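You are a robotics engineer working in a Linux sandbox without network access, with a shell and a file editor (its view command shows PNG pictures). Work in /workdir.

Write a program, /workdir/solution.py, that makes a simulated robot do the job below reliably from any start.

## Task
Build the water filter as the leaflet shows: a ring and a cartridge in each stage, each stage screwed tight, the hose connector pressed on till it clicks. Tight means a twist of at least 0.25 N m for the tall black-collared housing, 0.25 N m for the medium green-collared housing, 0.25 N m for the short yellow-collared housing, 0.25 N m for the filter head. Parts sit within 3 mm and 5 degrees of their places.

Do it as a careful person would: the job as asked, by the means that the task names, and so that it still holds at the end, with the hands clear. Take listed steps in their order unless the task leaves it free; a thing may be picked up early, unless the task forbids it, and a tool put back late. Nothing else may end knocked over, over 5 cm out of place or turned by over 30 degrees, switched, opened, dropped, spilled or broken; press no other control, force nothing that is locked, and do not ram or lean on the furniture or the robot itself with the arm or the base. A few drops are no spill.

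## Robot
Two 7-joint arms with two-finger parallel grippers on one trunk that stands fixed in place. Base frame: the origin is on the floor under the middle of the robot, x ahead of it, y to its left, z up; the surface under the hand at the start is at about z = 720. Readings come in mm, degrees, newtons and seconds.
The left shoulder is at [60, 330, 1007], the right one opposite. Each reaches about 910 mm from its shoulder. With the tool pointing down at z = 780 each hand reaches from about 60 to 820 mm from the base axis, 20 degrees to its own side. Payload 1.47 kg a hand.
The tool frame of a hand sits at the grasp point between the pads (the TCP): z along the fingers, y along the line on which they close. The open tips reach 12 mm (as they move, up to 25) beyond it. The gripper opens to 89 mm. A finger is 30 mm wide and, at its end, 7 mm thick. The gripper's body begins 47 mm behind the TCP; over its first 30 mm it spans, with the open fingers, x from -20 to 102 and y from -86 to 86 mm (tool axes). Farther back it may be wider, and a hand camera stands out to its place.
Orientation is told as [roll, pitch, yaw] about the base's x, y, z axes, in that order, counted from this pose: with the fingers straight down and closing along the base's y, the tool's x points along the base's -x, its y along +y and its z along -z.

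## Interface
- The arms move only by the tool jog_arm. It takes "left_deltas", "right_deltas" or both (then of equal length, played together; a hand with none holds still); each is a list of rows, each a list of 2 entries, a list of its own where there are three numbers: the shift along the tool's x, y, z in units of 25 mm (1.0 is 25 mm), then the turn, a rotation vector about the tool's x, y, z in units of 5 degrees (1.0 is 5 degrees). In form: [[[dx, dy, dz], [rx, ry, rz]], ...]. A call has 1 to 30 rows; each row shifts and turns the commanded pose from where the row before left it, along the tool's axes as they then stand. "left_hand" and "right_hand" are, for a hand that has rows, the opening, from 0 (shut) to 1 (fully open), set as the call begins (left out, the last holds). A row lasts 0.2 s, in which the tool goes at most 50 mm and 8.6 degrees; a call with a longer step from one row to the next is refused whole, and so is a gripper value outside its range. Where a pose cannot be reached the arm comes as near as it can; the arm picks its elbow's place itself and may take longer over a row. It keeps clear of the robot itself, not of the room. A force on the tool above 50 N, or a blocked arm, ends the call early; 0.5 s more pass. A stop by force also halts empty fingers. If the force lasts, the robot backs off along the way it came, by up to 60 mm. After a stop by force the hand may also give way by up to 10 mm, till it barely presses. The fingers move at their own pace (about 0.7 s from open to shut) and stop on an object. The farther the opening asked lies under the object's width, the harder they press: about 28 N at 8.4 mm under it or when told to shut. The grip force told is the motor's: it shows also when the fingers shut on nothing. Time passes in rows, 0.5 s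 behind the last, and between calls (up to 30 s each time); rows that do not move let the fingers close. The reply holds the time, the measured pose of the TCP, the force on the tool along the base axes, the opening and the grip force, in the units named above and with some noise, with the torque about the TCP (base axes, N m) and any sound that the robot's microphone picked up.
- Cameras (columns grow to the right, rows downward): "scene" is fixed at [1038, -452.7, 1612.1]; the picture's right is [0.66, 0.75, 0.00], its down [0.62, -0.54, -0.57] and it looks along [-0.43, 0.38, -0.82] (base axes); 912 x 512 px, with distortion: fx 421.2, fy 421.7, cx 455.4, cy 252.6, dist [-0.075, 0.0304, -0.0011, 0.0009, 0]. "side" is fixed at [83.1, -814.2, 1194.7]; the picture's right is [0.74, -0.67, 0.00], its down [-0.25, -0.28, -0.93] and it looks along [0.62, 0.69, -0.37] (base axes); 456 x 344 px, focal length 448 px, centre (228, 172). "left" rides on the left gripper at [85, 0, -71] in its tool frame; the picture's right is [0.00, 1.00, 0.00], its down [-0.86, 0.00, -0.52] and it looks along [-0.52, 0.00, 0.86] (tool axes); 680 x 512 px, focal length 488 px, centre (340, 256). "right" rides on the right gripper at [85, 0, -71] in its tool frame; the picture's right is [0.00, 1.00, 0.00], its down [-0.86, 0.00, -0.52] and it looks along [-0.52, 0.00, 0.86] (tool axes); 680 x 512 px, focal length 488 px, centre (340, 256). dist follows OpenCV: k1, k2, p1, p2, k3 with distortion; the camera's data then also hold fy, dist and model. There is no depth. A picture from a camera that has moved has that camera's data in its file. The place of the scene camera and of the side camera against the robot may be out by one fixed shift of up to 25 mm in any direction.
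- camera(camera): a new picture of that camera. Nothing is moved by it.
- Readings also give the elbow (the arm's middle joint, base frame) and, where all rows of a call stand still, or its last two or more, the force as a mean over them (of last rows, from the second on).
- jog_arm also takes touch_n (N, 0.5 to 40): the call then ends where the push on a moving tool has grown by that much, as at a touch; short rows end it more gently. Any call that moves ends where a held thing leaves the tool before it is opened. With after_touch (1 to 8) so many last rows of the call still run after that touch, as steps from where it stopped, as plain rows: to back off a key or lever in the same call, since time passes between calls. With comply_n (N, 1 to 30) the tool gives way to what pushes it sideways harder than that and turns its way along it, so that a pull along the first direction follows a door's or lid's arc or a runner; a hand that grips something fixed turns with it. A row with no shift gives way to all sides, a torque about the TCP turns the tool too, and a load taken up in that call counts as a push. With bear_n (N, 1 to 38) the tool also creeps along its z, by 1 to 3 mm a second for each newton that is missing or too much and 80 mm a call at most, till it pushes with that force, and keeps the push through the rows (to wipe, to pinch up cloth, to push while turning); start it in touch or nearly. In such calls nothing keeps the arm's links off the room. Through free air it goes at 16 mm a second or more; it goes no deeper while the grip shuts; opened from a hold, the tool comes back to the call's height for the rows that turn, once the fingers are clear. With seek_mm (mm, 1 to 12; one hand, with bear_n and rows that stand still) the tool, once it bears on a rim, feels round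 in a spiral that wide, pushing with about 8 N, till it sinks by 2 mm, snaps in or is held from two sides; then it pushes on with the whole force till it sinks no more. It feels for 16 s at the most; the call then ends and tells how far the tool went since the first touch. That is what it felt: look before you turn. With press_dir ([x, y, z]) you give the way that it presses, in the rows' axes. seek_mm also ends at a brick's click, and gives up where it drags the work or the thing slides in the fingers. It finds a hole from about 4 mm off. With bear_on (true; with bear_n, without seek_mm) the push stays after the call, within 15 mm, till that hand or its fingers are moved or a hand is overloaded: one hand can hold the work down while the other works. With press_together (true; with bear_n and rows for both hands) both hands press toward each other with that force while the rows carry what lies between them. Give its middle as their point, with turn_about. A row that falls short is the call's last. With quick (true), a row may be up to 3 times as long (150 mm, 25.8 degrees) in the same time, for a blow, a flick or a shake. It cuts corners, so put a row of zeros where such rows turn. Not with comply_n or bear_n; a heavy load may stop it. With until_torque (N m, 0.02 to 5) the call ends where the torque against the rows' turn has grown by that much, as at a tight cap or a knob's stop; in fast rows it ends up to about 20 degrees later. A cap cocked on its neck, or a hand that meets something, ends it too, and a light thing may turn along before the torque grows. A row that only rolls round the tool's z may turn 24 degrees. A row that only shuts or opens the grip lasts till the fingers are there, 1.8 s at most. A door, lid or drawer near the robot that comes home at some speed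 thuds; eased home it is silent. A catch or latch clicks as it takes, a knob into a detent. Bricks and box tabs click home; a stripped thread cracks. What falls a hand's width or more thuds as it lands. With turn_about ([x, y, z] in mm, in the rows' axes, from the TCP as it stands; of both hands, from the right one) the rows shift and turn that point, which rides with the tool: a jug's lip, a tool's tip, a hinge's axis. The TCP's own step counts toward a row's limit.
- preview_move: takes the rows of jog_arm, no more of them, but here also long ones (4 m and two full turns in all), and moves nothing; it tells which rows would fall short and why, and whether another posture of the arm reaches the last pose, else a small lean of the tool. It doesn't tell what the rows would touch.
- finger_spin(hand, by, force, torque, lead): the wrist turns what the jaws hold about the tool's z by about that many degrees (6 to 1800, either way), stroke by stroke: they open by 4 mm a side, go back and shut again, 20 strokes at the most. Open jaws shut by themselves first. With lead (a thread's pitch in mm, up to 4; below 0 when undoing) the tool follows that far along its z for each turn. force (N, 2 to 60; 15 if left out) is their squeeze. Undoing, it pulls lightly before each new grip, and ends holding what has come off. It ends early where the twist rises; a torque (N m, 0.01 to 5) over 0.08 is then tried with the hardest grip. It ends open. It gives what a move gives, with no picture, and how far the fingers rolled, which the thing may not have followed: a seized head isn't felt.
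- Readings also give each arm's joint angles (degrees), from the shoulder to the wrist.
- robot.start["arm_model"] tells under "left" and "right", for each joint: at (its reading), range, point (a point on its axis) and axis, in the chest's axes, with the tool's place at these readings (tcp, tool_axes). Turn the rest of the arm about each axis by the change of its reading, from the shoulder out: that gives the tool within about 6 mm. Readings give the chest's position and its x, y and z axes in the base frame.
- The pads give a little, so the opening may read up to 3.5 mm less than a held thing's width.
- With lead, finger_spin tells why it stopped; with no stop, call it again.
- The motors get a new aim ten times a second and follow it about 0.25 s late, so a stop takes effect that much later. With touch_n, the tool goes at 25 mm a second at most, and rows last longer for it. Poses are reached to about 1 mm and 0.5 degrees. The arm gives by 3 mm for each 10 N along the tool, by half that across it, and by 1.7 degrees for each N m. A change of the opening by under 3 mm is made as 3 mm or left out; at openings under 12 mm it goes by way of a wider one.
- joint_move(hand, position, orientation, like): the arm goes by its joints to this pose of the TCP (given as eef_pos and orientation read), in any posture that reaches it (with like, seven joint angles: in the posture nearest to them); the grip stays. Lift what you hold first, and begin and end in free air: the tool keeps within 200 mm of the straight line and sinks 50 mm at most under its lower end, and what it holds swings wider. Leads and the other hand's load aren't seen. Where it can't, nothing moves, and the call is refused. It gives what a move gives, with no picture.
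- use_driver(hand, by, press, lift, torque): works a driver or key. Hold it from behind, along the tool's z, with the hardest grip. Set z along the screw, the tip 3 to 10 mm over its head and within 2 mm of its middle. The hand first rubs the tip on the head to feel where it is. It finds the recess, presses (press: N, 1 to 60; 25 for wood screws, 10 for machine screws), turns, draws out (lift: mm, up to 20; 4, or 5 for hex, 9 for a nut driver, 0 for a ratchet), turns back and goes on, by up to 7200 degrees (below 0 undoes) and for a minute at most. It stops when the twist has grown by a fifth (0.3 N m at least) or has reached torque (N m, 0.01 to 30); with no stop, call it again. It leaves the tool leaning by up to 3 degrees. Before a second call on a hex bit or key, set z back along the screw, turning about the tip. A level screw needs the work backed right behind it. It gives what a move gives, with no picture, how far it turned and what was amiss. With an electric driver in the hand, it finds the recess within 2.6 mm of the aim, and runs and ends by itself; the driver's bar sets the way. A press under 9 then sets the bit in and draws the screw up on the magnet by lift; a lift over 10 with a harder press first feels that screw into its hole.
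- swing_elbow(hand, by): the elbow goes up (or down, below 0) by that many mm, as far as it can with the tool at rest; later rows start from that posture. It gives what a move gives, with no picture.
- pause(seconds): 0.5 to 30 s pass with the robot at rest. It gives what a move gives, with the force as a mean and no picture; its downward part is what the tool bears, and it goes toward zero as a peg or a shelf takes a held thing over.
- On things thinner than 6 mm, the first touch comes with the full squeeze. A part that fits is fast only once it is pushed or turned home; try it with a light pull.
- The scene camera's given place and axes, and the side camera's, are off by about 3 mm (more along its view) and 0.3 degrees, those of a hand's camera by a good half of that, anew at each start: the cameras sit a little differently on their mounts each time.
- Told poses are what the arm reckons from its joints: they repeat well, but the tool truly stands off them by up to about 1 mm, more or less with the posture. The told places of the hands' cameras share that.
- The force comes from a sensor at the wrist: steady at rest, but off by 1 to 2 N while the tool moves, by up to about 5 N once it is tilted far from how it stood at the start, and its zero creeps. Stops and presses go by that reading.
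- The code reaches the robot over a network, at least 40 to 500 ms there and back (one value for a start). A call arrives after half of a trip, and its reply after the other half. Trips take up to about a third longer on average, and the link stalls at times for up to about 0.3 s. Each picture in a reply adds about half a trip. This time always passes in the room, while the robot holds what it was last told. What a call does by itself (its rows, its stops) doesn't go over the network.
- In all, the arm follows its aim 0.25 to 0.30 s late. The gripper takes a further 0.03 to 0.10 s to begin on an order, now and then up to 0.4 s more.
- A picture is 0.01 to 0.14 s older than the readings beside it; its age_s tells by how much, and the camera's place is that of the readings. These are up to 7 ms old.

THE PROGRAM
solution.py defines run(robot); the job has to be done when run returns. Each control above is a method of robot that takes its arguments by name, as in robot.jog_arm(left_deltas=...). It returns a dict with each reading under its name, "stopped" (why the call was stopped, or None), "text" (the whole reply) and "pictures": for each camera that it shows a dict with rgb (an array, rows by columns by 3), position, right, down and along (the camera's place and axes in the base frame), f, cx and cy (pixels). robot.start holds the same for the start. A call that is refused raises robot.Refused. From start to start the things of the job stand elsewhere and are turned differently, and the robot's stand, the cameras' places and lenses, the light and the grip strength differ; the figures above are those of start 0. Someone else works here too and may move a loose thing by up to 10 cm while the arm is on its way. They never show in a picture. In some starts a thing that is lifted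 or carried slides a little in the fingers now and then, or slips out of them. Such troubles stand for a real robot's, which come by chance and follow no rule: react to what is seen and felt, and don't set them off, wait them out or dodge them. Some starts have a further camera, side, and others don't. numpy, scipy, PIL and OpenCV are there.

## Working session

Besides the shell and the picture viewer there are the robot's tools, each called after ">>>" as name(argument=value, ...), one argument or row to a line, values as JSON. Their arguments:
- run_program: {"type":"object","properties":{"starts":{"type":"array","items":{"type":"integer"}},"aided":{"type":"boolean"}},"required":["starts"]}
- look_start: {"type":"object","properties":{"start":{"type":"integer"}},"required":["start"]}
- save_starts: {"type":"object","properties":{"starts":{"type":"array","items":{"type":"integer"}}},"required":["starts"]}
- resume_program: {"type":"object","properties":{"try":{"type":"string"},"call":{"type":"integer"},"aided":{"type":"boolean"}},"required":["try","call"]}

Start 0 reads:
time_s: 0.0
left_eef_pos: [409.7, 215.2, 1076.7]
left_orientation: [0.0, 0.0, 0.0]
left_contact_force: [0.0, 0.0, 0.0]
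left_ft_torque: [0.0, 0.0, 0.0]
left_width: 88.8
left_finger_force: 0.0
left_joint angles: [37.1, -22.4, -15.2, 120.1, -5.8, 81.6, -156.2]
left_elbow: [17.1, 380.0, 1296.9]
right_eef_pos: [558.8, -199.3, 975.2]
right_orientation: [0.1, 0.0, -0.1]
right_contact_force: [0.0, 0.0, 0.0]
right_ft_torque: [0.0, 0.0, 0.0]
right_width: 88.8
right_finger_force: 0.0
right_joint angles: [-53.6, 41.0, 88.5, 102.6, -41.8, 79.5, -136.3]
right_elbow: [217.0, -455.0, 1227.2]
chest position: [-0.1, -0.0, 1007.0]
chest axes: [[1.0, -0.0002, 0.0], [0.0002, 1.0, 0.0], [0.0, 0.0, 1.0]]
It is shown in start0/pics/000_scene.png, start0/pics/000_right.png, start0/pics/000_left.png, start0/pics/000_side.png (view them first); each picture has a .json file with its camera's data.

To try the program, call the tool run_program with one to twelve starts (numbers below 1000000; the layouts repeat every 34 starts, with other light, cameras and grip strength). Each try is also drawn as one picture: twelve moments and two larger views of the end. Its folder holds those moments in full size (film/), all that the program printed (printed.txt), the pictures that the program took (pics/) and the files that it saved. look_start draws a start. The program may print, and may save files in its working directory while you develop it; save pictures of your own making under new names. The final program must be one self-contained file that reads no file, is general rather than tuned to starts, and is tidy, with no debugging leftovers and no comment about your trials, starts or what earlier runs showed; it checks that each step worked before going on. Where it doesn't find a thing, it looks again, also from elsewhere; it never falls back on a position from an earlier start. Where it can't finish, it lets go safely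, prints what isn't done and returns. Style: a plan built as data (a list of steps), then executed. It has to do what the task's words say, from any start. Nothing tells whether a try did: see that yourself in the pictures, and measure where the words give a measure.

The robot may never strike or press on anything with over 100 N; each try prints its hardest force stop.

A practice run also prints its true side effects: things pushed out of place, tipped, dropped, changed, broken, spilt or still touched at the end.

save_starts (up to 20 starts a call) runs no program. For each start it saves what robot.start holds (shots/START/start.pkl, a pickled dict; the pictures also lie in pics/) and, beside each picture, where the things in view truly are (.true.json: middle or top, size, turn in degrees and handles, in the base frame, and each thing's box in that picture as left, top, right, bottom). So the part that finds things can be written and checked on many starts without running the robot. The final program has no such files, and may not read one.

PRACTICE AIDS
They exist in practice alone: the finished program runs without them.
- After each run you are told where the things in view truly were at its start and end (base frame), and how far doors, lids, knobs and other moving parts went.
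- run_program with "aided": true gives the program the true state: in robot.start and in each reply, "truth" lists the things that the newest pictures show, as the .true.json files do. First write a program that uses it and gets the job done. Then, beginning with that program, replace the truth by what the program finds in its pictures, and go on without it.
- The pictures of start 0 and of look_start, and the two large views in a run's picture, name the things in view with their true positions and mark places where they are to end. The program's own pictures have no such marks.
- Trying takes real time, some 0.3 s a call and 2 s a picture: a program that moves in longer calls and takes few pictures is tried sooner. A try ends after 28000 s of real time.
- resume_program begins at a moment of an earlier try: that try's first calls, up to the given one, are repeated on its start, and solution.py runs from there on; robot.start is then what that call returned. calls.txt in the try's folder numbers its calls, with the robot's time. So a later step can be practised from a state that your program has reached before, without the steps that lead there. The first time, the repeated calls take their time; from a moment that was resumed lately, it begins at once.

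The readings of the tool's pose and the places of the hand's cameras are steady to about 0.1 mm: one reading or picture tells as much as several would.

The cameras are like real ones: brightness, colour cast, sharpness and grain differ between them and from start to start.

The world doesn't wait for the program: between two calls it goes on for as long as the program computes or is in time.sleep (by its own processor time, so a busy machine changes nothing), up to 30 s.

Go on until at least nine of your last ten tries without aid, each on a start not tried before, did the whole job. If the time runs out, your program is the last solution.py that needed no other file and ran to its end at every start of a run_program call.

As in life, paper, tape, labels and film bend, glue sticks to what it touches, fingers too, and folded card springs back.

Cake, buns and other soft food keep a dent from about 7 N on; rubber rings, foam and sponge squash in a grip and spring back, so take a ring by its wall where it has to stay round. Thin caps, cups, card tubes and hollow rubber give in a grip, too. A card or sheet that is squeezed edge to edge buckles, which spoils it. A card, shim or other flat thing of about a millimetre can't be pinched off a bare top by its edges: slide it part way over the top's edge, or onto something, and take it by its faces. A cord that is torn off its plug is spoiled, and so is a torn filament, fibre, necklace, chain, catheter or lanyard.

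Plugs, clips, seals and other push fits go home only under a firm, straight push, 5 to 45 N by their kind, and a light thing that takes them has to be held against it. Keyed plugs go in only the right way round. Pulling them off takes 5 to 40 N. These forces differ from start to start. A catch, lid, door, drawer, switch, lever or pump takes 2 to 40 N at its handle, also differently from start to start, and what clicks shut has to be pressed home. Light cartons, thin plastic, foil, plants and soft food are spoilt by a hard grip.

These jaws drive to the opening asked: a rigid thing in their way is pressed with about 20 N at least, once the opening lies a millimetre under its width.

```bash
cd /workdir; ls -laR . | head -50; cat start0/pics/*.json; nproc; free -g; python3 -c "import cv2, scipy, numpy; print(cv2.__version__, scipy.__version__, numpy.__version__)"
```

```text
.:
total 16
drwxr-xr-x  4 agent agent 4096 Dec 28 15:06 .
drwxr-xr-x 22 root  root  4096 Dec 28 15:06 ..
drwxr-xr-x  2 agent agent 4096 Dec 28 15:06 pics
drwxr-xr-x  3 agent agent 4096 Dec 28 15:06 start0

./pics:
total 8
drwxr-xr-x 2 agent agent 4096 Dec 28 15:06 .
drwxr-xr-x 4 agent agent 4096 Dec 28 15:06 ..

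./start0:
total 12
drwxr-xr-x 3 agent agent 4096 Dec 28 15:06 .
drwxr-xr-x 4 agent agent 4096 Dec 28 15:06 ..
drwxr-xr-x 2 agent agent 4096 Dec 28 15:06 pics

./start0/pics:
total 1872
drwxr-xr-x 2 agent agent   4096 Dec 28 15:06 .
drwxr-xr-x 3 agent agent   4096 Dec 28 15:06 ..
-rw-r--r-- 1 agent agent    195 Jan  1  1970 000_left.json
-rw-r--r-- 1 agent agent 418812 Jan  1  1970 000_left.png
-rw-r--r-- 1 agent agent    193 Jan  1  1970 000_right.json
-rw-r--r-- 1 agent agent 538110 Jan  1  1970 000_right.png
-rw-r--r-- 1 agent agent    275 Jan  1  1970 000_scene.json
-rw-r--r-- 1 agent agent 655510 Jan  1  1970 000_scene.png
-rw-r--r-- 1 agent agent    196 Jan  1  1970 000_side.json
-rw-r--r-- 1 agent agent 266937 Jan  1  1970 000_side.png
{"position": [324.3, 215.3, 1147.0], "right": [0.0007, 1.0, -0.0009], "down": [0.8557, -0.0001, 0.5175], "along": [0.5175, -0.0012, -0.8557], "f": 488.5, "cx": 340.0, "cy": 256.0, "age_s": 0.037}{"position": [474.1, -199.8, 1046.7], "right": [0.0015, 1.0, 0.0005], "down": [0.8554, -0.0016, 0.518], "along": [0.518, -0.0004, -0.8554], "f": 488.5, "cx": 340.0, "cy": 256.0, "age_s": 0.042}{"position": [1038.0, -452.7, 1612.1], "right": [0.6572, 0.7537, 0.0], "down": [0.6189, -0.5397, -0.5707], "along": [-0.4301, 0.3751, -0.8212], "f": 421.2, "cx": 455.4, "cy": 252.6, "fy": 421.7, "dist": [-0.075, 0.0304, -0.0011, 0.0009, 0], "model": "radial", "age_s": 0.078}{"position": [83.1, -814.2, 1194.7], "right": [0.7438, -0.6684, 0.0], "down": [-0.2479, -0.2759, -0.9287], "along": [0.6207, 0.6908, -0.3709], "f": 448.2, "cx": 228.0, "cy": 172.0, "age_s": 0.052}2
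               total        used        free      shared  buff/cache   available
Mem:               3           0           3           0           0           3
Swap:              0           0           0
4.12.0 1.16.1 2.3.5
```

View /workdir/start0/pics/000_scene.png

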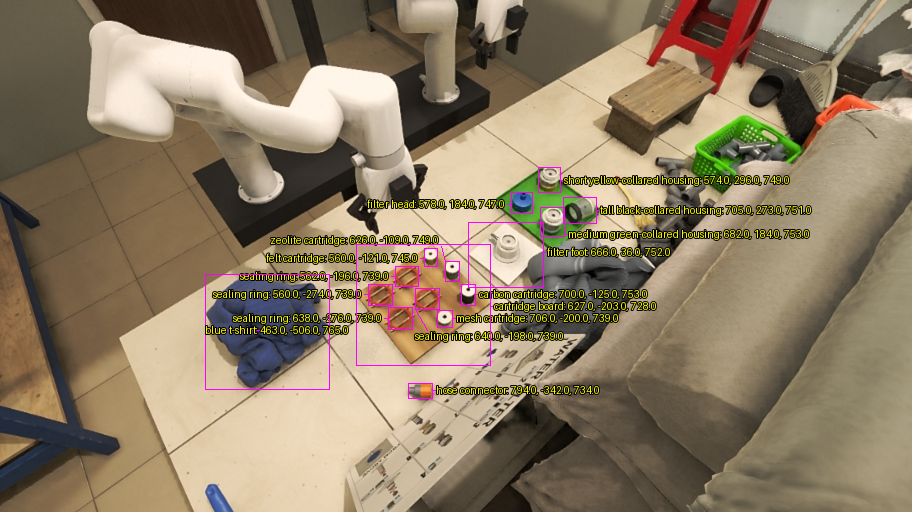

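View /workdir/start0/pics/000_right.png

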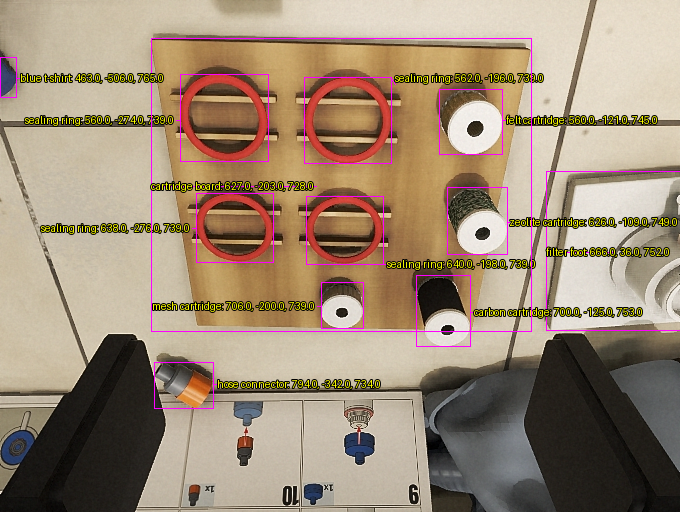

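View /workdir/start0/pics/000_left.png

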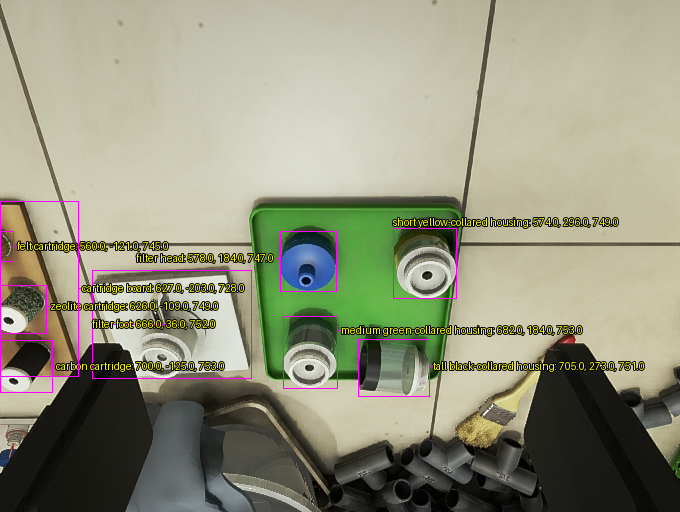

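View /workdir/start0/pics/000_side.png

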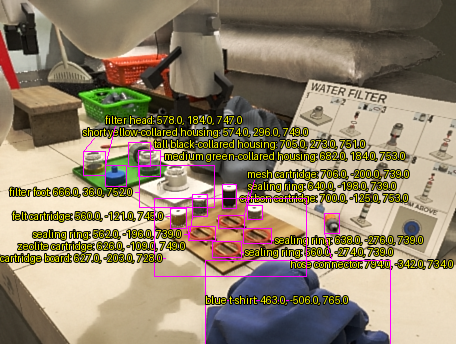

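>>> save_starts(
  starts=[0,1,2,3,4,5,6,7,8,9,10,11,12,13,14,15,16,17,18,19],
)

```text
shots/0: start.pkl, pics/000_scene.true.json, pics/000_right.true.json, pics/000_left.true.json, pics/000_side.true.json
shots/1: start.pkl, pics/000_scene.true.json, pics/000_right.true.json, pics/000_left.true.json, pics/000_side.true.json
shots/2: start.pkl, pics/000_scene.true.json, pics/000_right.true.json, pics/000_left.true.json, pics/000_side.true.json
shots/3: start.pkl, pics/000_scene.true.json, pics/000_right.true.json, pics/000_left.true.json, pics/000_side.true.json
shots/4: start.pkl, pics/000_scene.true.json, pics/000_right.true.json, pics/000_left.true.json, pics/000_side.true.json
shots/5: start.pkl, pics/000_scene.true.json, pics/000_right.true.json, pics/000_left.true.json, pics/000_side.true.json
shots/6: start.pkl, pics/000_scene.true.json, pics/000_right.true.json, pics/000_left.true.json, pics/000_side.true.json
shots/7: start.pkl, pics/000_scene.true.json, pics/000_right.true.json, pics/000_left.true.json, pics/000_side.true.json
shots/8: start.pkl, pics/000_scene.true.json, pics/000_right.true.json, pics/000_left.true.json, pics/000_side.true.json
shots/9: start.pkl, pics/000_scene.true.json, pics/000_right.true.json, pics/000_left.true.json, pics/000_side.true.json
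shots/10: start.pkl, pics/000_scene.true.json, pics/000_right.true.json, pics/000_left.true.json, pics/000_side.true.json
shots/11: start.pkl, pics/000_scene.true.json, pics/000_right.true.json, pics/000_left.true.json, pics/000_side.true.json
shots/12: start.pkl, pics/000_scene.true.json, pics/000_right.true.json, pics/000_left.true.json, pics/000_side.true.json
shots/13: start.pkl, pics/000_scene.true.json, pics/000_right.true.json, pics/000_left.true.json, pics/000_side.true.json
shots/14: start.pkl, pics/000_scene.true.json, pics/000_right.true.json, pics/000_left.true.json, pics/000_side.true.json
shots/15: start.pkl, pics/000_scene.true.json, pics/000_right.true.json, pics/000_left.true.json, pics/000_side.true.json
shots/16: start.pkl, pics/000_scene.true.json, pics/000_right.true.json, pics/000_left.true.json, pics/000_side.true.json
shots/17: start.pkl, pics/000_scene.true.json, pics/000_right.true.json, pics/000_left.true.json, pics/000_side.true.json
shots/18: start.pkl, pics/000_scene.true.json, pics/000_right.true.json, pics/000_left.true.json, pics/000_side.true.json
shots/19: start.pkl, pics/000_scene.true.json, pics/000_right.true.json, pics/000_left.true.json, pics/000_side.true.json
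```

```bash
cd /workdir; ls -la shots/0 shots/0/pics; cat shots/0/pics/000_scene.true.json; python3 -c "
import pickle
d=pickle.load(open('shots/0/start.pkl','rb'))
for k,v in d.items():
    if k=='pictures':
        for c,p in v.items(): print(c,{a:(b if a!='rgb' else b.shape) for a,b in p.items()})
    else: print(k,v)
"
```

```text
shots/0:
total 3888
drwxr-xr-x  3 agent agent    4096 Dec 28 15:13 .
drwxr-xr-x 22 agent agent    4096 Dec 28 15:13 ..
drwxr-xr-x  2 agent agent    4096 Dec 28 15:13 pics
-rw-r--r--  1 agent agent 3965513 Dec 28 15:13 start.pkl

shots/0/pics:
total 1872
drwxr-xr-x 2 agent agent   4096 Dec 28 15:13 .
drwxr-xr-x 3 agent agent   4096 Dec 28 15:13 ..
-rw-r--r-- 1 agent agent    195 Jan  1  1970 000_left.json
-rw-r--r-- 1 agent agent 420497 Jan  1  1970 000_left.png
-rw-r--r-- 1 agent agent   2832 Jan  1  1970 000_left.true.json
-rw-r--r-- 1 agent agent    193 Jan  1  1970 000_right.json
-rw-r--r-- 1 agent agent 546518 Jan  1  1970 000_right.png
-rw-r--r-- 1 agent agent   2923 Jan  1  1970 000_right.true.json
-rw-r--r-- 1 agent agent    275 Jan  1  1970 000_scene.json
-rw-r--r-- 1 agent agent 653585 Jan  1  1970 000_scene.png
-rw-r--r-- 1 agent agent   3048 Jan  1  1970 000_scene.true.json
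-rw-r--r-- 1 agent agent    196 Jan  1  1970 000_side.json
-rw-r--r-- 1 agent agent 249402 Jan  1  1970 000_side.png
-rw-r--r-- 1 agent agent   3047 Jan  1  1970 000_side.true.json
{"time_s": 0.0, "things": [{"name": "filter foot", "centre": [666.0, 36.0, 752.0], "size": [140.0, 130.0, 65.0], "yaw": -85.0, "tilt": 0, "foot_top_z": [720.0, 785.0], "box": [468, 222, 543, 287]}, {"name": "sealing ring", "centre": [562.0, -196.0, 739.0], "size": [55.0, 55.0, 4.0], "yaw": -91.0, "tilt": 0, "foot_top_z": [737.0, 740.0], "box": [395, 266, 418, 286]}, {"name": "carbon cartridge", "centre": [700.0, -125.0, 753.0], "size": [32.0, 32.0, 48.0], "yaw": -91.0, "tilt": 0, "foot_top_z": [729.0, 776.0], "box": [461, 284, 475, 305]}, {"name": "sealing ring", "centre": [560.0, -274.0, 739.0], "size": [55.0, 55.0, 4.0], "yaw": -91.0, "tilt": 0, "foot_top_z": [737.0, 740.0], "box": [368, 284, 392, 305]}, {"name": "zeolite cartridge", "centre": [626.0, -109.0, 749.0], "size": [32.0, 32.0, 40.0], "yaw": -110.0, "tilt": 0, "foot_top_z": [729.0, 768.0], "box": [445, 261, 459, 281]}, {"name": "sealing ring", "centre": [640.0, -198.0, 739.0], "size": [55.0, 55.0, 4.0], "yaw": -91.0, "tilt": 0, "foot_top_z": [737.0, 740.0], "box": [415, 288, 439, 309]}, {"name": "felt cartridge", "centre": [560.0, -121.0, 745.0], "size": [32.0, 32.0, 32.0], "yaw": -91.0, "tilt": 0, "foot_top_z": [729.0, 760.0], "box": [424, 248, 437, 266]}, {"name": "sealing ring", "centre": [638.0, -276.0, 739.0], "size": [55.0, 55.0, 4.0], "yaw": -91.0, "tilt": 0, "foot_top_z": [737.0, 740.0], "box": [388, 307, 412, 329]}, {"name": "mesh cartridge", "centre": [706.0, -200.0, 739.0], "size": [32.0, 32.0, 20.0], "yaw": -91.0, "tilt": 0, "foot_top_z": [729.0, 748.0], "box": [437, 310, 452, 327]}, {"name": "tall black-collared housing",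 "centre": [705.0, 273.0, 751.0], "size": [55.0, 55.0, 67.0], "yaw": 167.0, "tilt": 91, "foot_top_z": [717.0, 785.0], "box": [563, 197, 596, 223]}, {"name": "medium green-collared housing", "centre": [682.0, 184.0, 753.0], "size": [55.0, 55.0, 59.0], "yaw": -90.0, "tilt": 0, "foot_top_z": [724.0, 783.0], "box": [540, 207, 564, 236]}, {"name": "short yellow-collared housing", "centre": [574.0, 296.0, 749.0], "size": [55.0, 55.0, 51.0], "yaw": -102.0, "tilt": 0, "foot_top_z": [724.0, 775.0], "box": [538, 167, 560, 192]}, {"name": "filter head", "centre": [578.0, 184.0, 747.0], "size": [55.0, 55.0, 46.0], "yaw": -90.0, "tilt": 0, "foot_top_z": [724.0, 770.0], "box": [511, 192, 532, 213]}, {"name": "hose connector", "centre": [794.0, -342.0, 734.0], "size": [28.0, 28.0, 46.0], "yaw": 138.0, "tilt": 90, "foot_top_z": [717.0, 750.0], "box": [408, 383, 432, 398]}, {"name": "cartridge board", "centre": [627.0, -203.0, 728.0], "size": [230.0, 220.0, 17.0], "yaw": -91.0, "tilt": 0, "foot_top_z": [720.0, 737.0], "box": [356, 244, 490, 365]}, {"name": "blue t-shirt", "centre": [463.0, -506.0, 765.0], "corners": [[544.0, -411.0, 725.0], [418.0, -388.0, 730.0], [376.0, -591.0, 788.0], [558.0, -609.0, 735.0]], "top_z": 861.0, "own_corners": [[563.0, -550.0, 722.0], [530.0, -531.0, 721.0], [560.0, -466.0, 750.0], [560.0, -481.0, 724.0]], "lies_open": 0.12, "neck": [405.0, -484.0, 798.0], "box": [205, 274, 329, 389]}]}stopped None
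text time_s: 0.0
left_eef_pos: [409.7, 215.2, 1076.7]
left_orientation: [0.0, 0.0, 0.0]
left_contact_force: [0.0, 0.0, 0.0]
left_ft_torque: [0.0, 0.0, 0.0]
left_width: 88.8
left_finger_force: 0.0
left_joint angles: [37.1, -22.4, -15.2, 120.1, -5.8, 81.6, -156.2]
left_elbow: [17.1, 380.0, 1296.9]
right_eef_pos: [558.8, -199.3, 975.2]
right_orientation: [0.1, 0.0, -0.1]
right_contact_force: [0.0, 0.0, 0.0]
right_ft_torque: [0.0, 0.0, 0.0]
right_width: 88.8
right_finger_force: 0.0
right_joint angles: [-53.6, 41.0, 88.5, 102.6, -41.8, 79.5, -136.3]
right_elbow: [217.0, -455.0, 1227.2]
chest position: [-0.1, -0.0, 1007.0]
chest axes: [[1.0, -0.0002, 0.0], [0.0002, 1.0, 0.0], [0.0, 0.0, 1.0]]
time_s 0.0
left_eef_pos [409.7, 215.2, 1076.7]
left_orientation [0.0, 0.0, 0.0]
left_contact_force [0.0, 0.0, 0.0]
left_ft_torque [0.0, 0.0, 0.0]
left_width 88.8
left_finger_force 0.0
left_joint angles [37.1, -22.4, -15.2, 120.1, -5.8, 81.6, -156.2]
left_elbow [17.1, 380.0, 1296.9]
right_eef_pos [558.8, -199.3, 975.2]
right_orientation [0.1, 0.0, -0.1]
right_contact_force [0.0, 0.0, 0.0]
right_ft_torque [0.0, 0.0, 0.0]
right_width 88.8
right_finger_force 0.0
right_joint angles [-53.6, 41.0, 88.5, 102.6, -41.8, 79.5, -136.3]
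right_elbow [217.0, -455.0, 1227.2]
chest position [-0.1, -0.0, 1007.0]
chest axes [[1.0, -0.0002, 0.0], [0.0002, 1.0, 0.0], [0.0, 0.0, 1.0]]
scene {'position': array([1038. , -452.7, 1612.1]), 'right': array([0.6572, 0.7537, 0.    ]), 'down': array([ 0.6189, -0.5397, -0.5707]), 'along': array([-0.4301,  0.3751, -0.8212]), 'f': 421.2, 'cx': 455.4, 'cy': 252.6, 'fy': 421.7, 'dist': array([-0.075 ,  0.0304, -0.0011,  0.0009,  0.    ]), 'model': 'radial', 'age_s': 0.078, 'rgb': (512, 912, 3)}
right {'position': array([ 474.1, -199.8, 1046.7]), 'right': array([1.5e-03, 1.0e+00, 5.0e-04]), 'down': array([ 0.8554, -0.0016,  0.518 ]), 'along': array([ 5.180e-01, -4.000e-04, -8.554e-01]), 'f': 488.5, 'cx': 340.0, 'cy': 256.0, 'age_s': 0.042, 'rgb': (512, 680, 3)}
left {'position': array([ 324.3,  215.3, 1147. ]), 'right': array([ 7.e-04,  1.e+00, -9.e-04]), 'down': array([ 8.557e-01, -1.000e-04,  5.175e-01]), 'along': array([ 0.5175, -0.0012, -0.8557]), 'f': 488.5, 'cx': 340.0, 'cy': 256.0, 'age_s': 0.037, 'rgb': (512, 680, 3)}
side {'position': array([  83.1, -814.2, 1194.7]), 'right': array([ 0.7438, -0.6684,  0.    ]), 'down': array([-0.2479, -0.2759, -0.9287]), 'along': array([ 0.6207,  0.6908, -0.3709]), 'f': 448.2, 'cx': 228.0, 'cy': 172.0, 'age_s': 0.052, 'rgb': (344, 456, 3)}
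arm_model {'left': {'at': [37.1, -22.36, -15.24, 120.09, -5.8, 81.62, -156.2], 'range': [[-175.0, 175.0], [-116.0, 118.0], [-175.0, 175.0], [-3.0, 181.0], [-175.0, 175.0], [-95.0, 178.0], [-175.0, 175.0]], 'point': [[60.0, 330.0, 0.0], [60.0, 330.0, 0.0], [-28.9, 397.2, 271.0], [16.8, 380.0, 290.2], [340.2, 245.8, 316.5], [340.2, 245.8, 316.5], [409.7, 215.1, 219.5]], 'axis': [[0.0, 0.0, -1.0], [0.6032, 0.7976, 0.0], [0.3034, -0.2294, -0.9248], [0.3881, 0.9162, -0.1], [-0.9051, 0.3994, 0.1461], [0.4037, 0.9149, -0.0001], [0.0004, -0.0001, 1.0]], 'slides': [False, False, False, False, False, False, False], 'tcp': [409.7, 215.2, 69.7], 'tool_axes': [[-1.0, 0.0002, 0.0004], [0.0002, 1.0, 0.0001], [-0.0004, 0.0001, -1.0]]}, 'right': {'at': [-53.6, 41.04, 88.54, 102.62, -41.81, 79.5, -136.28], 'range': [[-175.0, 175.0], [-116.0, 118.0], [-175.0, 175.0], [-3.0, 181.0], [-175.0, 175.0], [-95.0, 178.0], [-175.0, 175.0]], 'point': [[60.0, -330.0, 0.0], [60.0, -330.0, 0.0], [174.2, -484.8, 221.0], [217.0, -454.5, 220.1], [503.9, -252.0, 214.9], [503.9, -252.0, 214.9], [558.9, -199.4, 118.0]], 'axis': [[0.0, 0.0, 1.0], [0.8049, 0.5934, 0.0], [0.3896, -0.5284, 0.7543], [-0.427, 0.622, 0.6563], [0.7112, 0.6793, -0.181], [-0.6906, 0.7233, 0.0009], [0.0003, 0.0014, -1.0]], 'slides': [False, False, False, False, False, False, False], 'tcp': [558.9, -199.2, -31.8], 'tool_axes': [[-1.0, 0.0008, -0.0003], [0.0008, 1.0, 0.0014], [0.0003, 0.0014, -1.0]]}}
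```

>>> save_starts(
  starts=[20,21,22,23,24,25,26,27,28,29,30,31,32,33,34,35,36,37,38,39],
)

```text
shots/20: start.pkl, pics/000_scene.true.json, pics/000_right.true.json, pics/000_left.true.json, pics/000_side.true.json
shots/21: start.pkl, pics/000_scene.true.json, pics/000_right.true.json, pics/000_left.true.json, pics/000_side.true.json
shots/22: start.pkl, pics/000_scene.true.json, pics/000_right.true.json, pics/000_left.true.json, pics/000_side.true.json
shots/23: start.pkl, pics/000_scene.true.json, pics/000_right.true.json, pics/000_left.true.json, pics/000_side.true.json
shots/24: start.pkl, pics/000_scene.true.json, pics/000_right.true.json, pics/000_left.true.json, pics/000_side.true.json
shots/25: start.pkl, pics/000_scene.true.json, pics/000_right.true.json, pics/000_left.true.json, pics/000_side.true.json
shots/26: start.pkl, pics/000_scene.true.json, pics/000_right.true.json, pics/000_left.true.json, pics/000_side.true.json
shots/27: start.pkl, pics/000_scene.true.json, pics/000_right.true.json, pics/000_left.true.json, pics/000_side.true.json
shots/28: start.pkl, pics/000_scene.true.json, pics/000_right.true.json, pics/000_left.true.json, pics/000_side.true.json
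shots/29: start.pkl, pics/000_scene.true.json, pics/000_right.true.json, pics/000_left.true.json, pics/000_side.true.json
shots/30: start.pkl, pics/000_scene.true.json, pics/000_right.true.json, pics/000_left.true.json, pics/000_side.true.json
shots/31: start.pkl, pics/000_scene.true.json, pics/000_right.true.json, pics/000_left.true.json, pics/000_side.true.json
shots/32: start.pkl, pics/000_scene.true.json, pics/000_right.true.json, pics/000_left.true.json, pics/000_side.true.json
shots/33: start.pkl, pics/000_scene.true.json, pics/000_right.true.json, pics/000_left.true.json, pics/000_side.true.json
shots/34: start.pkl, pics/000_scene.true.json, pics/000_right.true.json, pics/000_left.true.json, pics/000_side.true.json
shots/35: start.pkl, pics/000_scene.true.json, pics/000_right.true.json, pics/000_left.true.json, pics/000_side.true.json
shots/36: start.pkl, pics/000_scene.true.json, pics/000_right.true.json, pics/000_left.true.json, pics/000_side.true.json
shots/37: start.pkl, pics/000_scene.true.json, pics/000_right.true.json, pics/000_left.true.json, pics/000_side.true.json
shots/38: start.pkl, pics/000_scene.true.json, pics/000_right.true.json, pics/000_left.true.json, pics/000_side.true.json
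shots/39: start.pkl, pics/000_scene.true.json, pics/000_right.true.json, pics/000_left.true.json, pics/000_side.true.json
```

```bash
cd /workdir; mkdir -p tmp; cat > tmp/sum.py <<'E'
import json,glob,pickle,sys
for s in range(int(sys.argv[1]),int(sys.argv[2])):
    d=pickle.load(open(f'shots/{s}/start.pkl','rb'))
    th={}
    for f in glob.glob(f'shots/{s}/pics/*.true.json'):
        for t in json.load(open(f))['things']:
            th[(t['name'],tuple(t['centre']))]=t
    print('==',s,list(d['pictures']),d['left_eef_pos'],d['right_eef_pos'],d['pictures']['scene']['position'], d['chest position'])
    print('   '+' | '.join(f"{k[0][:8]} {[int(c) for c in t['centre']]} y{t.get('yaw')} t{t.get('tilt')}" for k,t in sorted(th.items())))
E
python3 tmp/sum.py 0 12
```

```text
== 0 ['scene', 'right', 'left', 'side'] [409.7, 215.2, 1076.7] [558.8, -199.3, 975.2] [1038.  -452.7 1612.1] [-0.1, -0.0, 1007.0]
   blue t-s [463, -506, 765] yNone tNone | carbon c [700, -125, 753] y-91.0 t0 | cartridg [627, -203, 728] y-91.0 t0 | felt car [560, -121, 745] y-91.0 t0 | filter f [666, 36, 752] y-85.0 t0 | filter h [578, 184, 747] y-90.0 t0 | hose con [794, -342, 734] y138.0 t90 | medium g [682, 184, 753] y-90.0 t0 | mesh car [706, -200, 739] y-91.0 t0 | sealing  [560, -274, 739] y-91.0 t0 | sealing  [562, -196, 739] y-91.0 t0 | sealing  [638, -276, 739] y-91.0 t0 | sealing  [640, -198, 739] y-91.0 t0 | short ye [574, 296, 749] y-102.0 t0 | tall bla [705, 273, 751] y167.0 t91 | zeolite  [626, -109, 749] y-110.0 t0
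== 1 ['scene', 'right', 'left', 'side'] [392.9, 364.9, 1043.2] [458.2, -62.8, 990.3] [ 413.  -687.8 1449.7] [0.1, -0.1, 1006.9]
   blue t-s [463, -356, 765] yNone tNone | carbon c [698, 7, 753] y-94.0 t0 | cartridg [623, -68, 728] y-94.0 t0 | felt car [558, 17, 745] y-94.0 t0 | filter f [626, 174, 752] y-177.0 t0 | filter h [592, 351, 747] y-169.0 t0 | hose con [697, -172, 743] y-79.0 t90 | medium g [681, 344, 753] y-89.0 t0 | mesh car [701, -69, 739] y-94.0 t0 | sealing  [551, -136, 739] y-94.0 t0 | sealing  [557, -58, 739] y-94.0 t0 | sealing  [629, -142, 739] y-94.0 t0 | sealing  [635, -64, 739] y-94.0 t0 | short ye [605, 440, 749] y73.0 t0 | tall bla [679, 436, 757] y-89.0 t0 | zeolite  [628, 12, 749] y-94.0 t0
== 2 ['scene', 'right', 'left', 'side'] [487.5, 217.0, 1000.7] [431.6, -167.7, 1001.9] [ 354.  -613.3 1639.8] [-0.0, -0.0, 1007.0]
   carbon c [690, -125, 753] y-87.0 t0 | cartridg [624, -208, 728] y-87.0 t0 | felt car [574, -117, 745] y31.0 t0 | filter f [657, 18, 752] y-96.0 t0 | filter h [550, 163, 747] y-120.0 t0 | green ho [630, 230, 728] y-90.0 t0 | hose con [719, -196, 743] y82.0 t90 | medium g [694, 198, 753] y-12.0 t0 | mesh car [708, -328, 735] y26.0 t26 | sealing  [557, -206, 739] y-87.0 t0 | sealing  [561, -284, 739] y-87.0 t0 | sealing  [635, -202, 739] y-87.0 t0 | sealing  [639, -280, 739] y-87.0 t0 | short ye [578, 276, 749] y-90.0 t0 | tall bla [682, 276, 757] y-90.0 t0 | zeolite  [644, -139, 749] y-1.0 t0
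== 3 ['scene', 'right', 'left', 'side'] [546.1, 339.8, 994.2] [457.4, -69.5, 973.7] [   18.6 -1330.5  1712.4] [-0.0, -0.0, 1006.9]
   carbon c [693, -21, 753] y-92.0 t0 | cartridg [620, -99, 728] y-92.0 t0 | felt car [553, -16, 745] y-92.0 t0 | filter f [640, 119, 752] y-99.0 t0 | filter h [570, 280, 747] y-88.0 t0 | green ho [620, 328, 728] y-88.0 t0 | hose con [777, -253, 734] y156.0 t90 | medium g [660, 263, 753] y165.0 t0 | mesh car [713, -124, 739] y-60.0 t0 | sealing  [551, -169, 739] y-92.0 t0 | sealing  [554, -91, 739] y-92.0 t0 | sealing  [629, -172, 739] y-92.0 t0 | sealing  [632, -94, 739] y-92.0 t0 | short ye [556, 354, 749] y-15.0 t0 | tall bla [671, 376, 757] y-88.0 t0 | zeolite  [623, -19, 749] y-92.0 t0
== 4 ['scene', 'right', 'left', 'side'] [417.5, 200.1, 1063.2] [430.4, -170.8, 1062.2] [1069.7 -343.8 1636.6] [-0.1, -0.1, 1007.1]
   blue t-s [513, -456, 765] yNone tNone | carbon c [750, -75, 753] y-90.0 t0 | cartridg [680, -155, 728] y-90.0 t0 | felt car [610, -75, 745] y-90.0 t0 | filter f [702, 85, 752] y-86.0 t0 | filter h [628, 234, 747] y-90.0 t0 | hose con [779, -359, 734] y103.0 t90 | medium g [737, 224, 753] y-156.0 t0 | mesh car [771, -166, 739] y-18.0 t0 | sealing  [614, -228, 739] y-90.0 t0 | sealing  [614, -150, 739] y-90.0 t0 | sealing  [692, -228, 739] y-90.0 t0 | sealing  [692, -150, 739] y-90.0 t0 | short ye [601, 321, 749] y37.0 t0 | tall bla [687, 330, 751] y98.0 t90 | zeolite  [670, -70, 749] y141.0 t0
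== 5 ['scene', 'right', 'left', 'side'] [504.0, 430.6, 972.3] [462.6, -22.6, 1027.8] [ 423.6 -468.2 1656.3] [0.1, 0.1, 1006.9]
   carbon c [700, 25, 753] y-90.0 t0 | cartridg [630, -55, 728] y-90.0 t0 | felt car [560, 25, 745] y-90.0 t0 | filter f [656, 168, 752] y-79.0 t0 | filter h [587, 320, 747] y-57.0 t0 | green ho [622, 384, 728] y-91.0 t0 | hose con [732, -122, 743] y116.0 t90 | medium g [685, 330, 753] y99.0 t0 | mesh car [732, -180, 735] y149.0 t26 | sealing  [564, -128, 739] y-90.0 t0 | sealing  [564, -50, 739] y-90.0 t0 | sealing  [642, -128, 739] y-90.0 t0 | sealing  [642, -50, 739] y-90.0 t0 | short ye [571, 431, 749] y-91.0 t0 | tall bla [692, 439, 751] y6.0 t90 | zeolite  [630, 25, 749] y-90.0 t0
== 6 ['scene', 'right', 'left', 'side'] [436.4, 154.8, 1035.8] [557.0, -343.0, 984.0] [1078.7 -333.3 1639.5] [0.0, 0.1, 1007.1]
   blue t-s [464, -556, 765] yNone tNone | carbon c [691, -168, 753] y158.0 t0 | cartridg [630, -255, 728] y-90.0 t0 | felt car [560, -175, 745] y-90.0 t0 | filter f [653, -44, 752] y-92.0 t0 | filter h [547, 99, 747] y-56.0 t0 | hose con [708, -328, 752] y-90.0 t0 | medium g [674, 130, 753] y-86.0 t0 | mesh car [703, -278, 739] y8.0 t0 | sealing  [564, -328, 739] y-90.0 t0 | sealing  [564, -250, 739] y-90.0 t0 | sealing  [642, -328, 739] y-90.0 t0 | sealing  [642, -250, 739] y-90.0 t0 | short ye [595, 184, 749] y9.0 t0 | tall bla [667, 222, 757] y-86.0 t0 | zeolite  [630, -175, 749] y-90.0 t0
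== 7 ['scene', 'right', 'left', 'side'] [486.2, 333.4, 1043.9] [450.8, -101.8, 1048.3] [   4.6 -933.7 1540.4] [-0.0, 0.1, 1007.0]
   carbon c [750, -25, 753] y-90.0 t0 | cartridg [680, -105, 728] y-90.0 t0 | felt car [610, -25, 745] y-90.0 t0 | filter f [691, 107, 752] y-98.0 t0 | filter h [613, 277, 747] y-89.0 t0 | green ho [664, 323, 728] y-89.0 t0 | hose con [758, -206, 743] y105.0 t90 | medium g [717, 278, 753] y-89.0 t0 | mesh car [784, -151, 739] y81.0 t0 | sealing  [614, -178, 739] y-90.0 t0 | sealing  [614, -100, 739] y-90.0 t0 | sealing  [692, -178, 739] y-90.0 t0 | sealing  [692, -100, 739] y-90.0 t0 | short ye [612, 369, 749] y-89.0 t0 | tall bla [716, 370, 757] y-89.0 t0 | zeolite  [676, -7, 749] y73.0 t0
== 8 ['scene', 'right', 'left', 'side'] [460.7, 385.8, 1060.1] [513.1, -577.0, 993.3] [1131.5 -569.5 1556.3] [-0.1, 0.0, 1007.0]
   blue t-s [513, -356, 765] yNone tNone | carbon c [750, 25, 753] y-90.0 t0 | felt car [628, 31, 745] y-12.0 t0 | filter f [661, 179, 752] y10.0 t0 | filter h [626, 312, 747] y60.0 t0 | green ho [669, 383, 728] y-88.0 t0 | hose con [797, -109, 739] y-49.0 t76 | medium g [723, 339, 753] y-88.0 t0 | mesh car [758, -50, 739] y-90.0 t0 | sealing  [614, -128, 739] y-90.0 t0 | sealing  [614, -50, 739] y-90.0 t0 | sealing  [692, -128, 739] y-90.0 t0 | sealing  [692, -50, 739] y-90.0 t0 | short ye [606, 448, 749] y56.0 t0 | tall bla [719, 431, 757] y-88.0 t0 | zeolite  [680, 25, 749] y-90.0 t0
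== 9 ['scene', 'right', 'left', 'side'] [378.0, 101.7, 1073.4] [338.0, -618.6, 1054.3] [ 425.9 -878.9 1537.9] [-0.1, 0.1, 1007.1]
   blue t-s [513, -556, 765] yNone tNone | carbon c [750, -175, 753] y-90.0 t0 | felt car [610, -175, 745] y-90.0 t0 | filter f [694, -39, 752] y-92.0 t0 | filter h [606, 150, 747] y-105.0 t0 | hose con [833, -391, 734] y163.0 t90 | medium g [706, 127, 753] y-93.0 t0 | mesh car [758, -250, 739] y-90.0 t0 | sealing  [614, -328, 739] y-90.0 t0 | sealing  [614, -250, 739] y-90.0 t0 | sealing  [692, -328, 739] y-90.0 t0 | sealing  [692, -250, 739] y-90.0 t0 | short ye [606, 223, 749] y-93.0 t0 | tall bla [710, 219, 757] y-93.0 t0 | zeolite  [680, -175, 749] y-90.0 t0
== 10 ['scene', 'right', 'left', 'side'] [416.3, 201.5, 1044.1] [429.8, -171.9, 1058.3] [ 119.9  484.4 1924.7] [0.1, 0.0, 1007.1]
   carbon c [750, -125, 753] y-90.0 t0 | cartridg [680, -205, 728] y-90.0 t0 | felt car [633, -118, 745] y68.0 t0 | filter f [719, 15, 752] y-95.0 t0 | filter h [611, 183, 747] y-92.0 t0 | green ho [664, 227, 728] y-92.0 t0 | hose con [777, -292, 743] y43.0 t90 | medium g [696, 158, 753] y134.0 t0 | mesh car [774, -229, 739] y-11.0 t0 | sealing  [614, -278, 739] y-90.0 t0 | sealing  [614, -200, 739] y-90.0 t0 | sealing  [692, -278, 739] y-90.0 t0 | sealing  [692, -200, 739] y-90.0 t0 | short ye [613, 275, 749] y-92.0 t0 | tall bla [717, 272, 757] y-92.0 t0 | zeolite  [695, -123, 749] y-99.0 t0
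== 11 ['scene', 'right', 'left', 'side'] [481.6, 230.8, 975.7] [443.3, -675.7, 1004.2] [ 334.  -731.6 1646.9] [-0.1, -0.0, 1006.9]
   blue t-s [513, -506, 765] yNone tNone | carbon c [747, -144, 753] y-90.0 t0 | felt car [607, -145, 745] y-90.0 t0 | filter f [692, 18, 752] y160.0 t0 | filter h [628, 184, 747] y-90.0 t0 | green ho [680, 230, 728] y-90.0 t0 | hose con [779, -292, 743] y-155.0 t90 | medium g [727, 195, 753] y-6.0 t0 | mesh car [755, -219, 739] y-90.0 t0 | sealing  [611, -220, 739] y-90.0 t0 | sealing  [612, -298, 739] y-90.0 t0 | sealing  [689, -219, 739] y-90.0 t0 | sealing  [690, -297, 739] y-90.0 t0 | short ye [611, 262, 749] y18.0 t0 | tall bla [713, 283, 752] y-53.0 t90 | zeolite  [668, -149, 749] y-32.0 t0
```

```bash
cd /workdir; cat > tmp/sum2.py <<'E'
import json,glob,pickle,sys
names=set()
for s in range(0,40):
    th={}
    for f in glob.glob(f'shots/{s}/pics/*.true.json'):
        for t in json.load(open(f))['things']:
            th[(t['name'],tuple(t['centre']))]=t
            names.add(t['name'])
    ft=[t for k,t in th.items() if k[0]=='filter foot']
    n=len([1 for k in th if any(w in k[0] for w in('ring','cartridge','housing','head','connector','foot')) and 'board' not in k[0] and 'tray' not in k[0]])
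    print(s,n,'foot',[(t['centre'],t['yaw']) for t in ft],' | '.join(f"{k[0][:8]} {[int(c) for c in t['centre']]} y{t.get('yaw'):.0f} t{t.get('tilt')}" for k,t in sorted(th.items()) if t.get('tilt') or 'hose' in k[0]))
print(names)
E
python3 tmp/sum2.py
```

```text
0 14 foot [([666.0, 36.0, 752.0], -85.0)] hose con [794, -342, 734] y138 t90 | tall bla [705, 273, 751] y167 t91
1 14 foot [([626.0, 174.0, 752.0], -177.0)] hose con [697, -172, 743] y-79 t90
2 14 foot [([657.0, 18.0, 752.0], -96.0)] hose con [719, -196, 743] y82 t90 | mesh car [708, -328, 735] y26 t26
3 14 foot [([640.0, 119.0, 752.0], -99.0)] hose con [777, -253, 734] y156 t90
4 14 foot [([702.0, 85.0, 752.0], -86.0)] hose con [779, -359, 734] y103 t90 | tall bla [687, 330, 751] y98 t90
5 14 foot [([656.0, 168.0, 752.0], -79.0)] hose con [732, -122, 743] y116 t90 | mesh car [732, -180, 735] y149 t26 | tall bla [692, 439, 751] y6 t90
6 14 foot [([653.0, -44.0, 752.0], -92.0)] hose con [708, -328, 752] y-90 t0
7 14 foot [([691.0, 107.0, 752.0], -98.0)] hose con [758, -206, 743] y105 t90
8 14 foot [([661.0, 179.0, 752.0], 10.0)] hose con [797, -109, 739] y-49 t76
9 14 foot [([694.0, -39.0, 752.0], -92.0)] hose con [833, -391, 734] y163 t90
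10 14 foot [([719.0, 15.0, 752.0], -95.0)] hose con [777, -292, 743] y43 t90
11 14 foot [([692.0, 18.0, 752.0], 160.0)] hose con [779, -292, 743] y-155 t90 | tall bla [713, 283, 752] y-53 t90
12 14 foot [([641.0, 119.0, 752.0], 12.0)] hose con [715, -213, 743] y-70 t90 | mesh car [748, -94, 736] y5 t28
13 14 foot [([696.0, 122.0, 752.0], -100.0)] hose con [750, -123, 743] y-171 t90 | mesh car [763, -225, 735] y-143 t25 | tall bla [751, 400, 751] y137 t90
14 14 foot [([688.0, 60.0, 752.0], -96.0)] hose con [767, -259, 743] y-176 t90 | tall bla [725, 318, 751] y-151 t90
15 14 foot [([699.0, 53.0, 752.0], -92.0)] hose con [753, -212, 743] y-71 t90 | mesh car [797, -158, 736] y141 t34
16 14 foot [([612.0, 9.0, 752.0], -93.0)] hose con [711, -290, 752] y-91 t0 | mesh car [750, -218, 736] y-82 t34 | paint br [769, 428, 726] y-28 t1
17 14 foot [([652.0, 115.0, 752.0], -92.0)] hose con [773, -200, 734] y-33 t92 | mesh car [744, -230, 735] y-6 t24 | tall bla [674, 366, 752] y-109 t90
18 14 foot [([709.0, 75.0, 752.0], 93.0)] hose con [871, -225, 734] y-29 t90
19 14 foot [([638.0, -43.0, 752.0], -84.0)] hose con [753, -343, 735] y71 t88 | tall bla [662, 208, 751] y-119 t90
20 14 foot [([632.0, 34.0, 752.0], -82.0)] hose con [797, -245, 733] y-165 t98 | tall bla [711, 274, 751] y16 t90
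21 14 foot [([685.0, -31.0, 752.0], 157.0)] hose con [787, -311, 743] y69 t90 | tall bla [728, 188, 752] y-100 t90
22 14 foot [([632.0, -19.0, 752.0], -9.0)] hose con [732, -358, 743] y21 t90
23 14 foot [([640.0, -21.0, 752.0], -82.0)] hose con [781, -319, 734] y-147 t90
24 14 foot [([616.0, 65.0, 752.0], 100.0)] hose con [740, -241, 743] y38 t90 | mesh car [746, -193, 736] y96 t30 | tall bla [695, 338, 751] y-116 t90
25 14 foot [([703.0, 133.0, 752.0], -7.0)] hose con [778, -254, 734] y-91 t90 | tall bla [714, 388, 751] y-100 t90
26 14 foot [([668.0, 37.0, 752.0], -92.0)] hose con [658, -370, 734] y45 t90 | tall bla [648, 275, 751] y61 t90
27 14 foot [([624.0, 71.0, 752.0], -102.0)] hose con [802, -241, 734] y-173 t90 | tall bla [696, 332, 751] y61 t90
28 14 foot [([621.0, 117.0, 752.0], -19.0)] hose con [737, -184, 743] y26 t90 | mesh car [750, -114, 735] y56 t26
29 14 foot [([663.0, 116.0, 752.0], 114.0)] hose con [848, -188, 734] y-153 t90 | tall bla [698, 375, 751] y-69 t90
30 14 foot [([699.0, 76.0, 752.0], -88.0)] hose con [754, -198, 743] y159 t90 | tall bla [716, 323, 751] y102 t90
31 14 foot [([690.0, 177.0, 752.0], -95.0)] hose con [789, -120, 743] y40 t90 | mesh car [799, -55, 735] y-33 t26 | tall bla [745, 421, 751] y21 t90
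32 14 foot [([634.0, 70.0, 752.0], -95.0)] hose con [701, -243, 752] y-90 t0
33 14 foot [([642.0, 129.0, 752.0], -101.0)] hose con [808, -211, 733] y178 t97 | tall bla [677, 380, 751] y-160 t90
34 14 foot [([666.0, 36.0, 752.0], -85.0)] hose con [794, -342, 734] y138 t90 | tall bla [705, 273, 751] y167 t91
35 14 foot [([626.0, 174.0, 752.0], -177.0)] hose con [697, -172, 743] y-79 t90
36 14 foot [([657.0, 18.0, 752.0], -96.0)] hose con [719, -196, 743] y82 t90 | mesh car [708, -328, 735] y26 t26
37 14 foot [([640.0, 119.0, 752.0], -99.0)] hose con [777, -253, 734] y156 t90
38 14 foot [([702.0, 85.0, 752.0], -86.0)] hose con [779, -359, 734] y103 t90 | tall bla [687, 330, 751] y98 t90
39 14 foot [([656.0, 169.0, 752.0], -79.0)] hose con [732, -121, 743] y116 t90 | mesh car [732, -180, 735] y149 t26 | tall bla [692, 439, 751] y6 t90
{'zeolite cartridge', 'blue t-shirt', 'green housing tray', 'carbon cartridge', 'paint brush', 'mesh cartridge', 'short yellow-collared housing', 'filter head', 'cartridge board', 'filter foot', 'hose connector', 'tall black-collared housing', 'sealing ring', 'medium green-collared housing', 'felt cartridge'}
```

```bash
cd /workdir; cat > tmp/mont.py <<'E'
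import cv2,sys,numpy as np
def mont(files,out,cols,scale=1.0):
    ims=[cv2.imread(f) if isinstance(f,str) else f for f in files]
    ims=[cv2.resize(i,None,fx=scale,fy=scale,interpolation=cv2.INTER_AREA if scale<1 else cv2.INTER_CUBIC) for i in ims]
    h=max(i.shape[0] for i in ims); w=max(i.shape[1] for i in ims)
    rows=(len(ims)+cols-1)//cols
    M=np.zeros((rows*h,cols*w,3),np.uint8)
    for k,i in enumerate(ims):
        M[k//cols*h:k//cols*h+i.shape[0],k%cols*w:k%cols*w+i.shape[1]]=i
    cv2.imwrite(out,M)
if __name__=='__main__':
    mont(sys.argv[4:],sys.argv[1],int(sys.argv[2]),float(sys.argv[3]))
E
python3 tmp/mont.py tmp/m.png 2 1.0 shots/{1,2,3,8,10,11}/pics/000_scene.png
```

```text
(no output)
```

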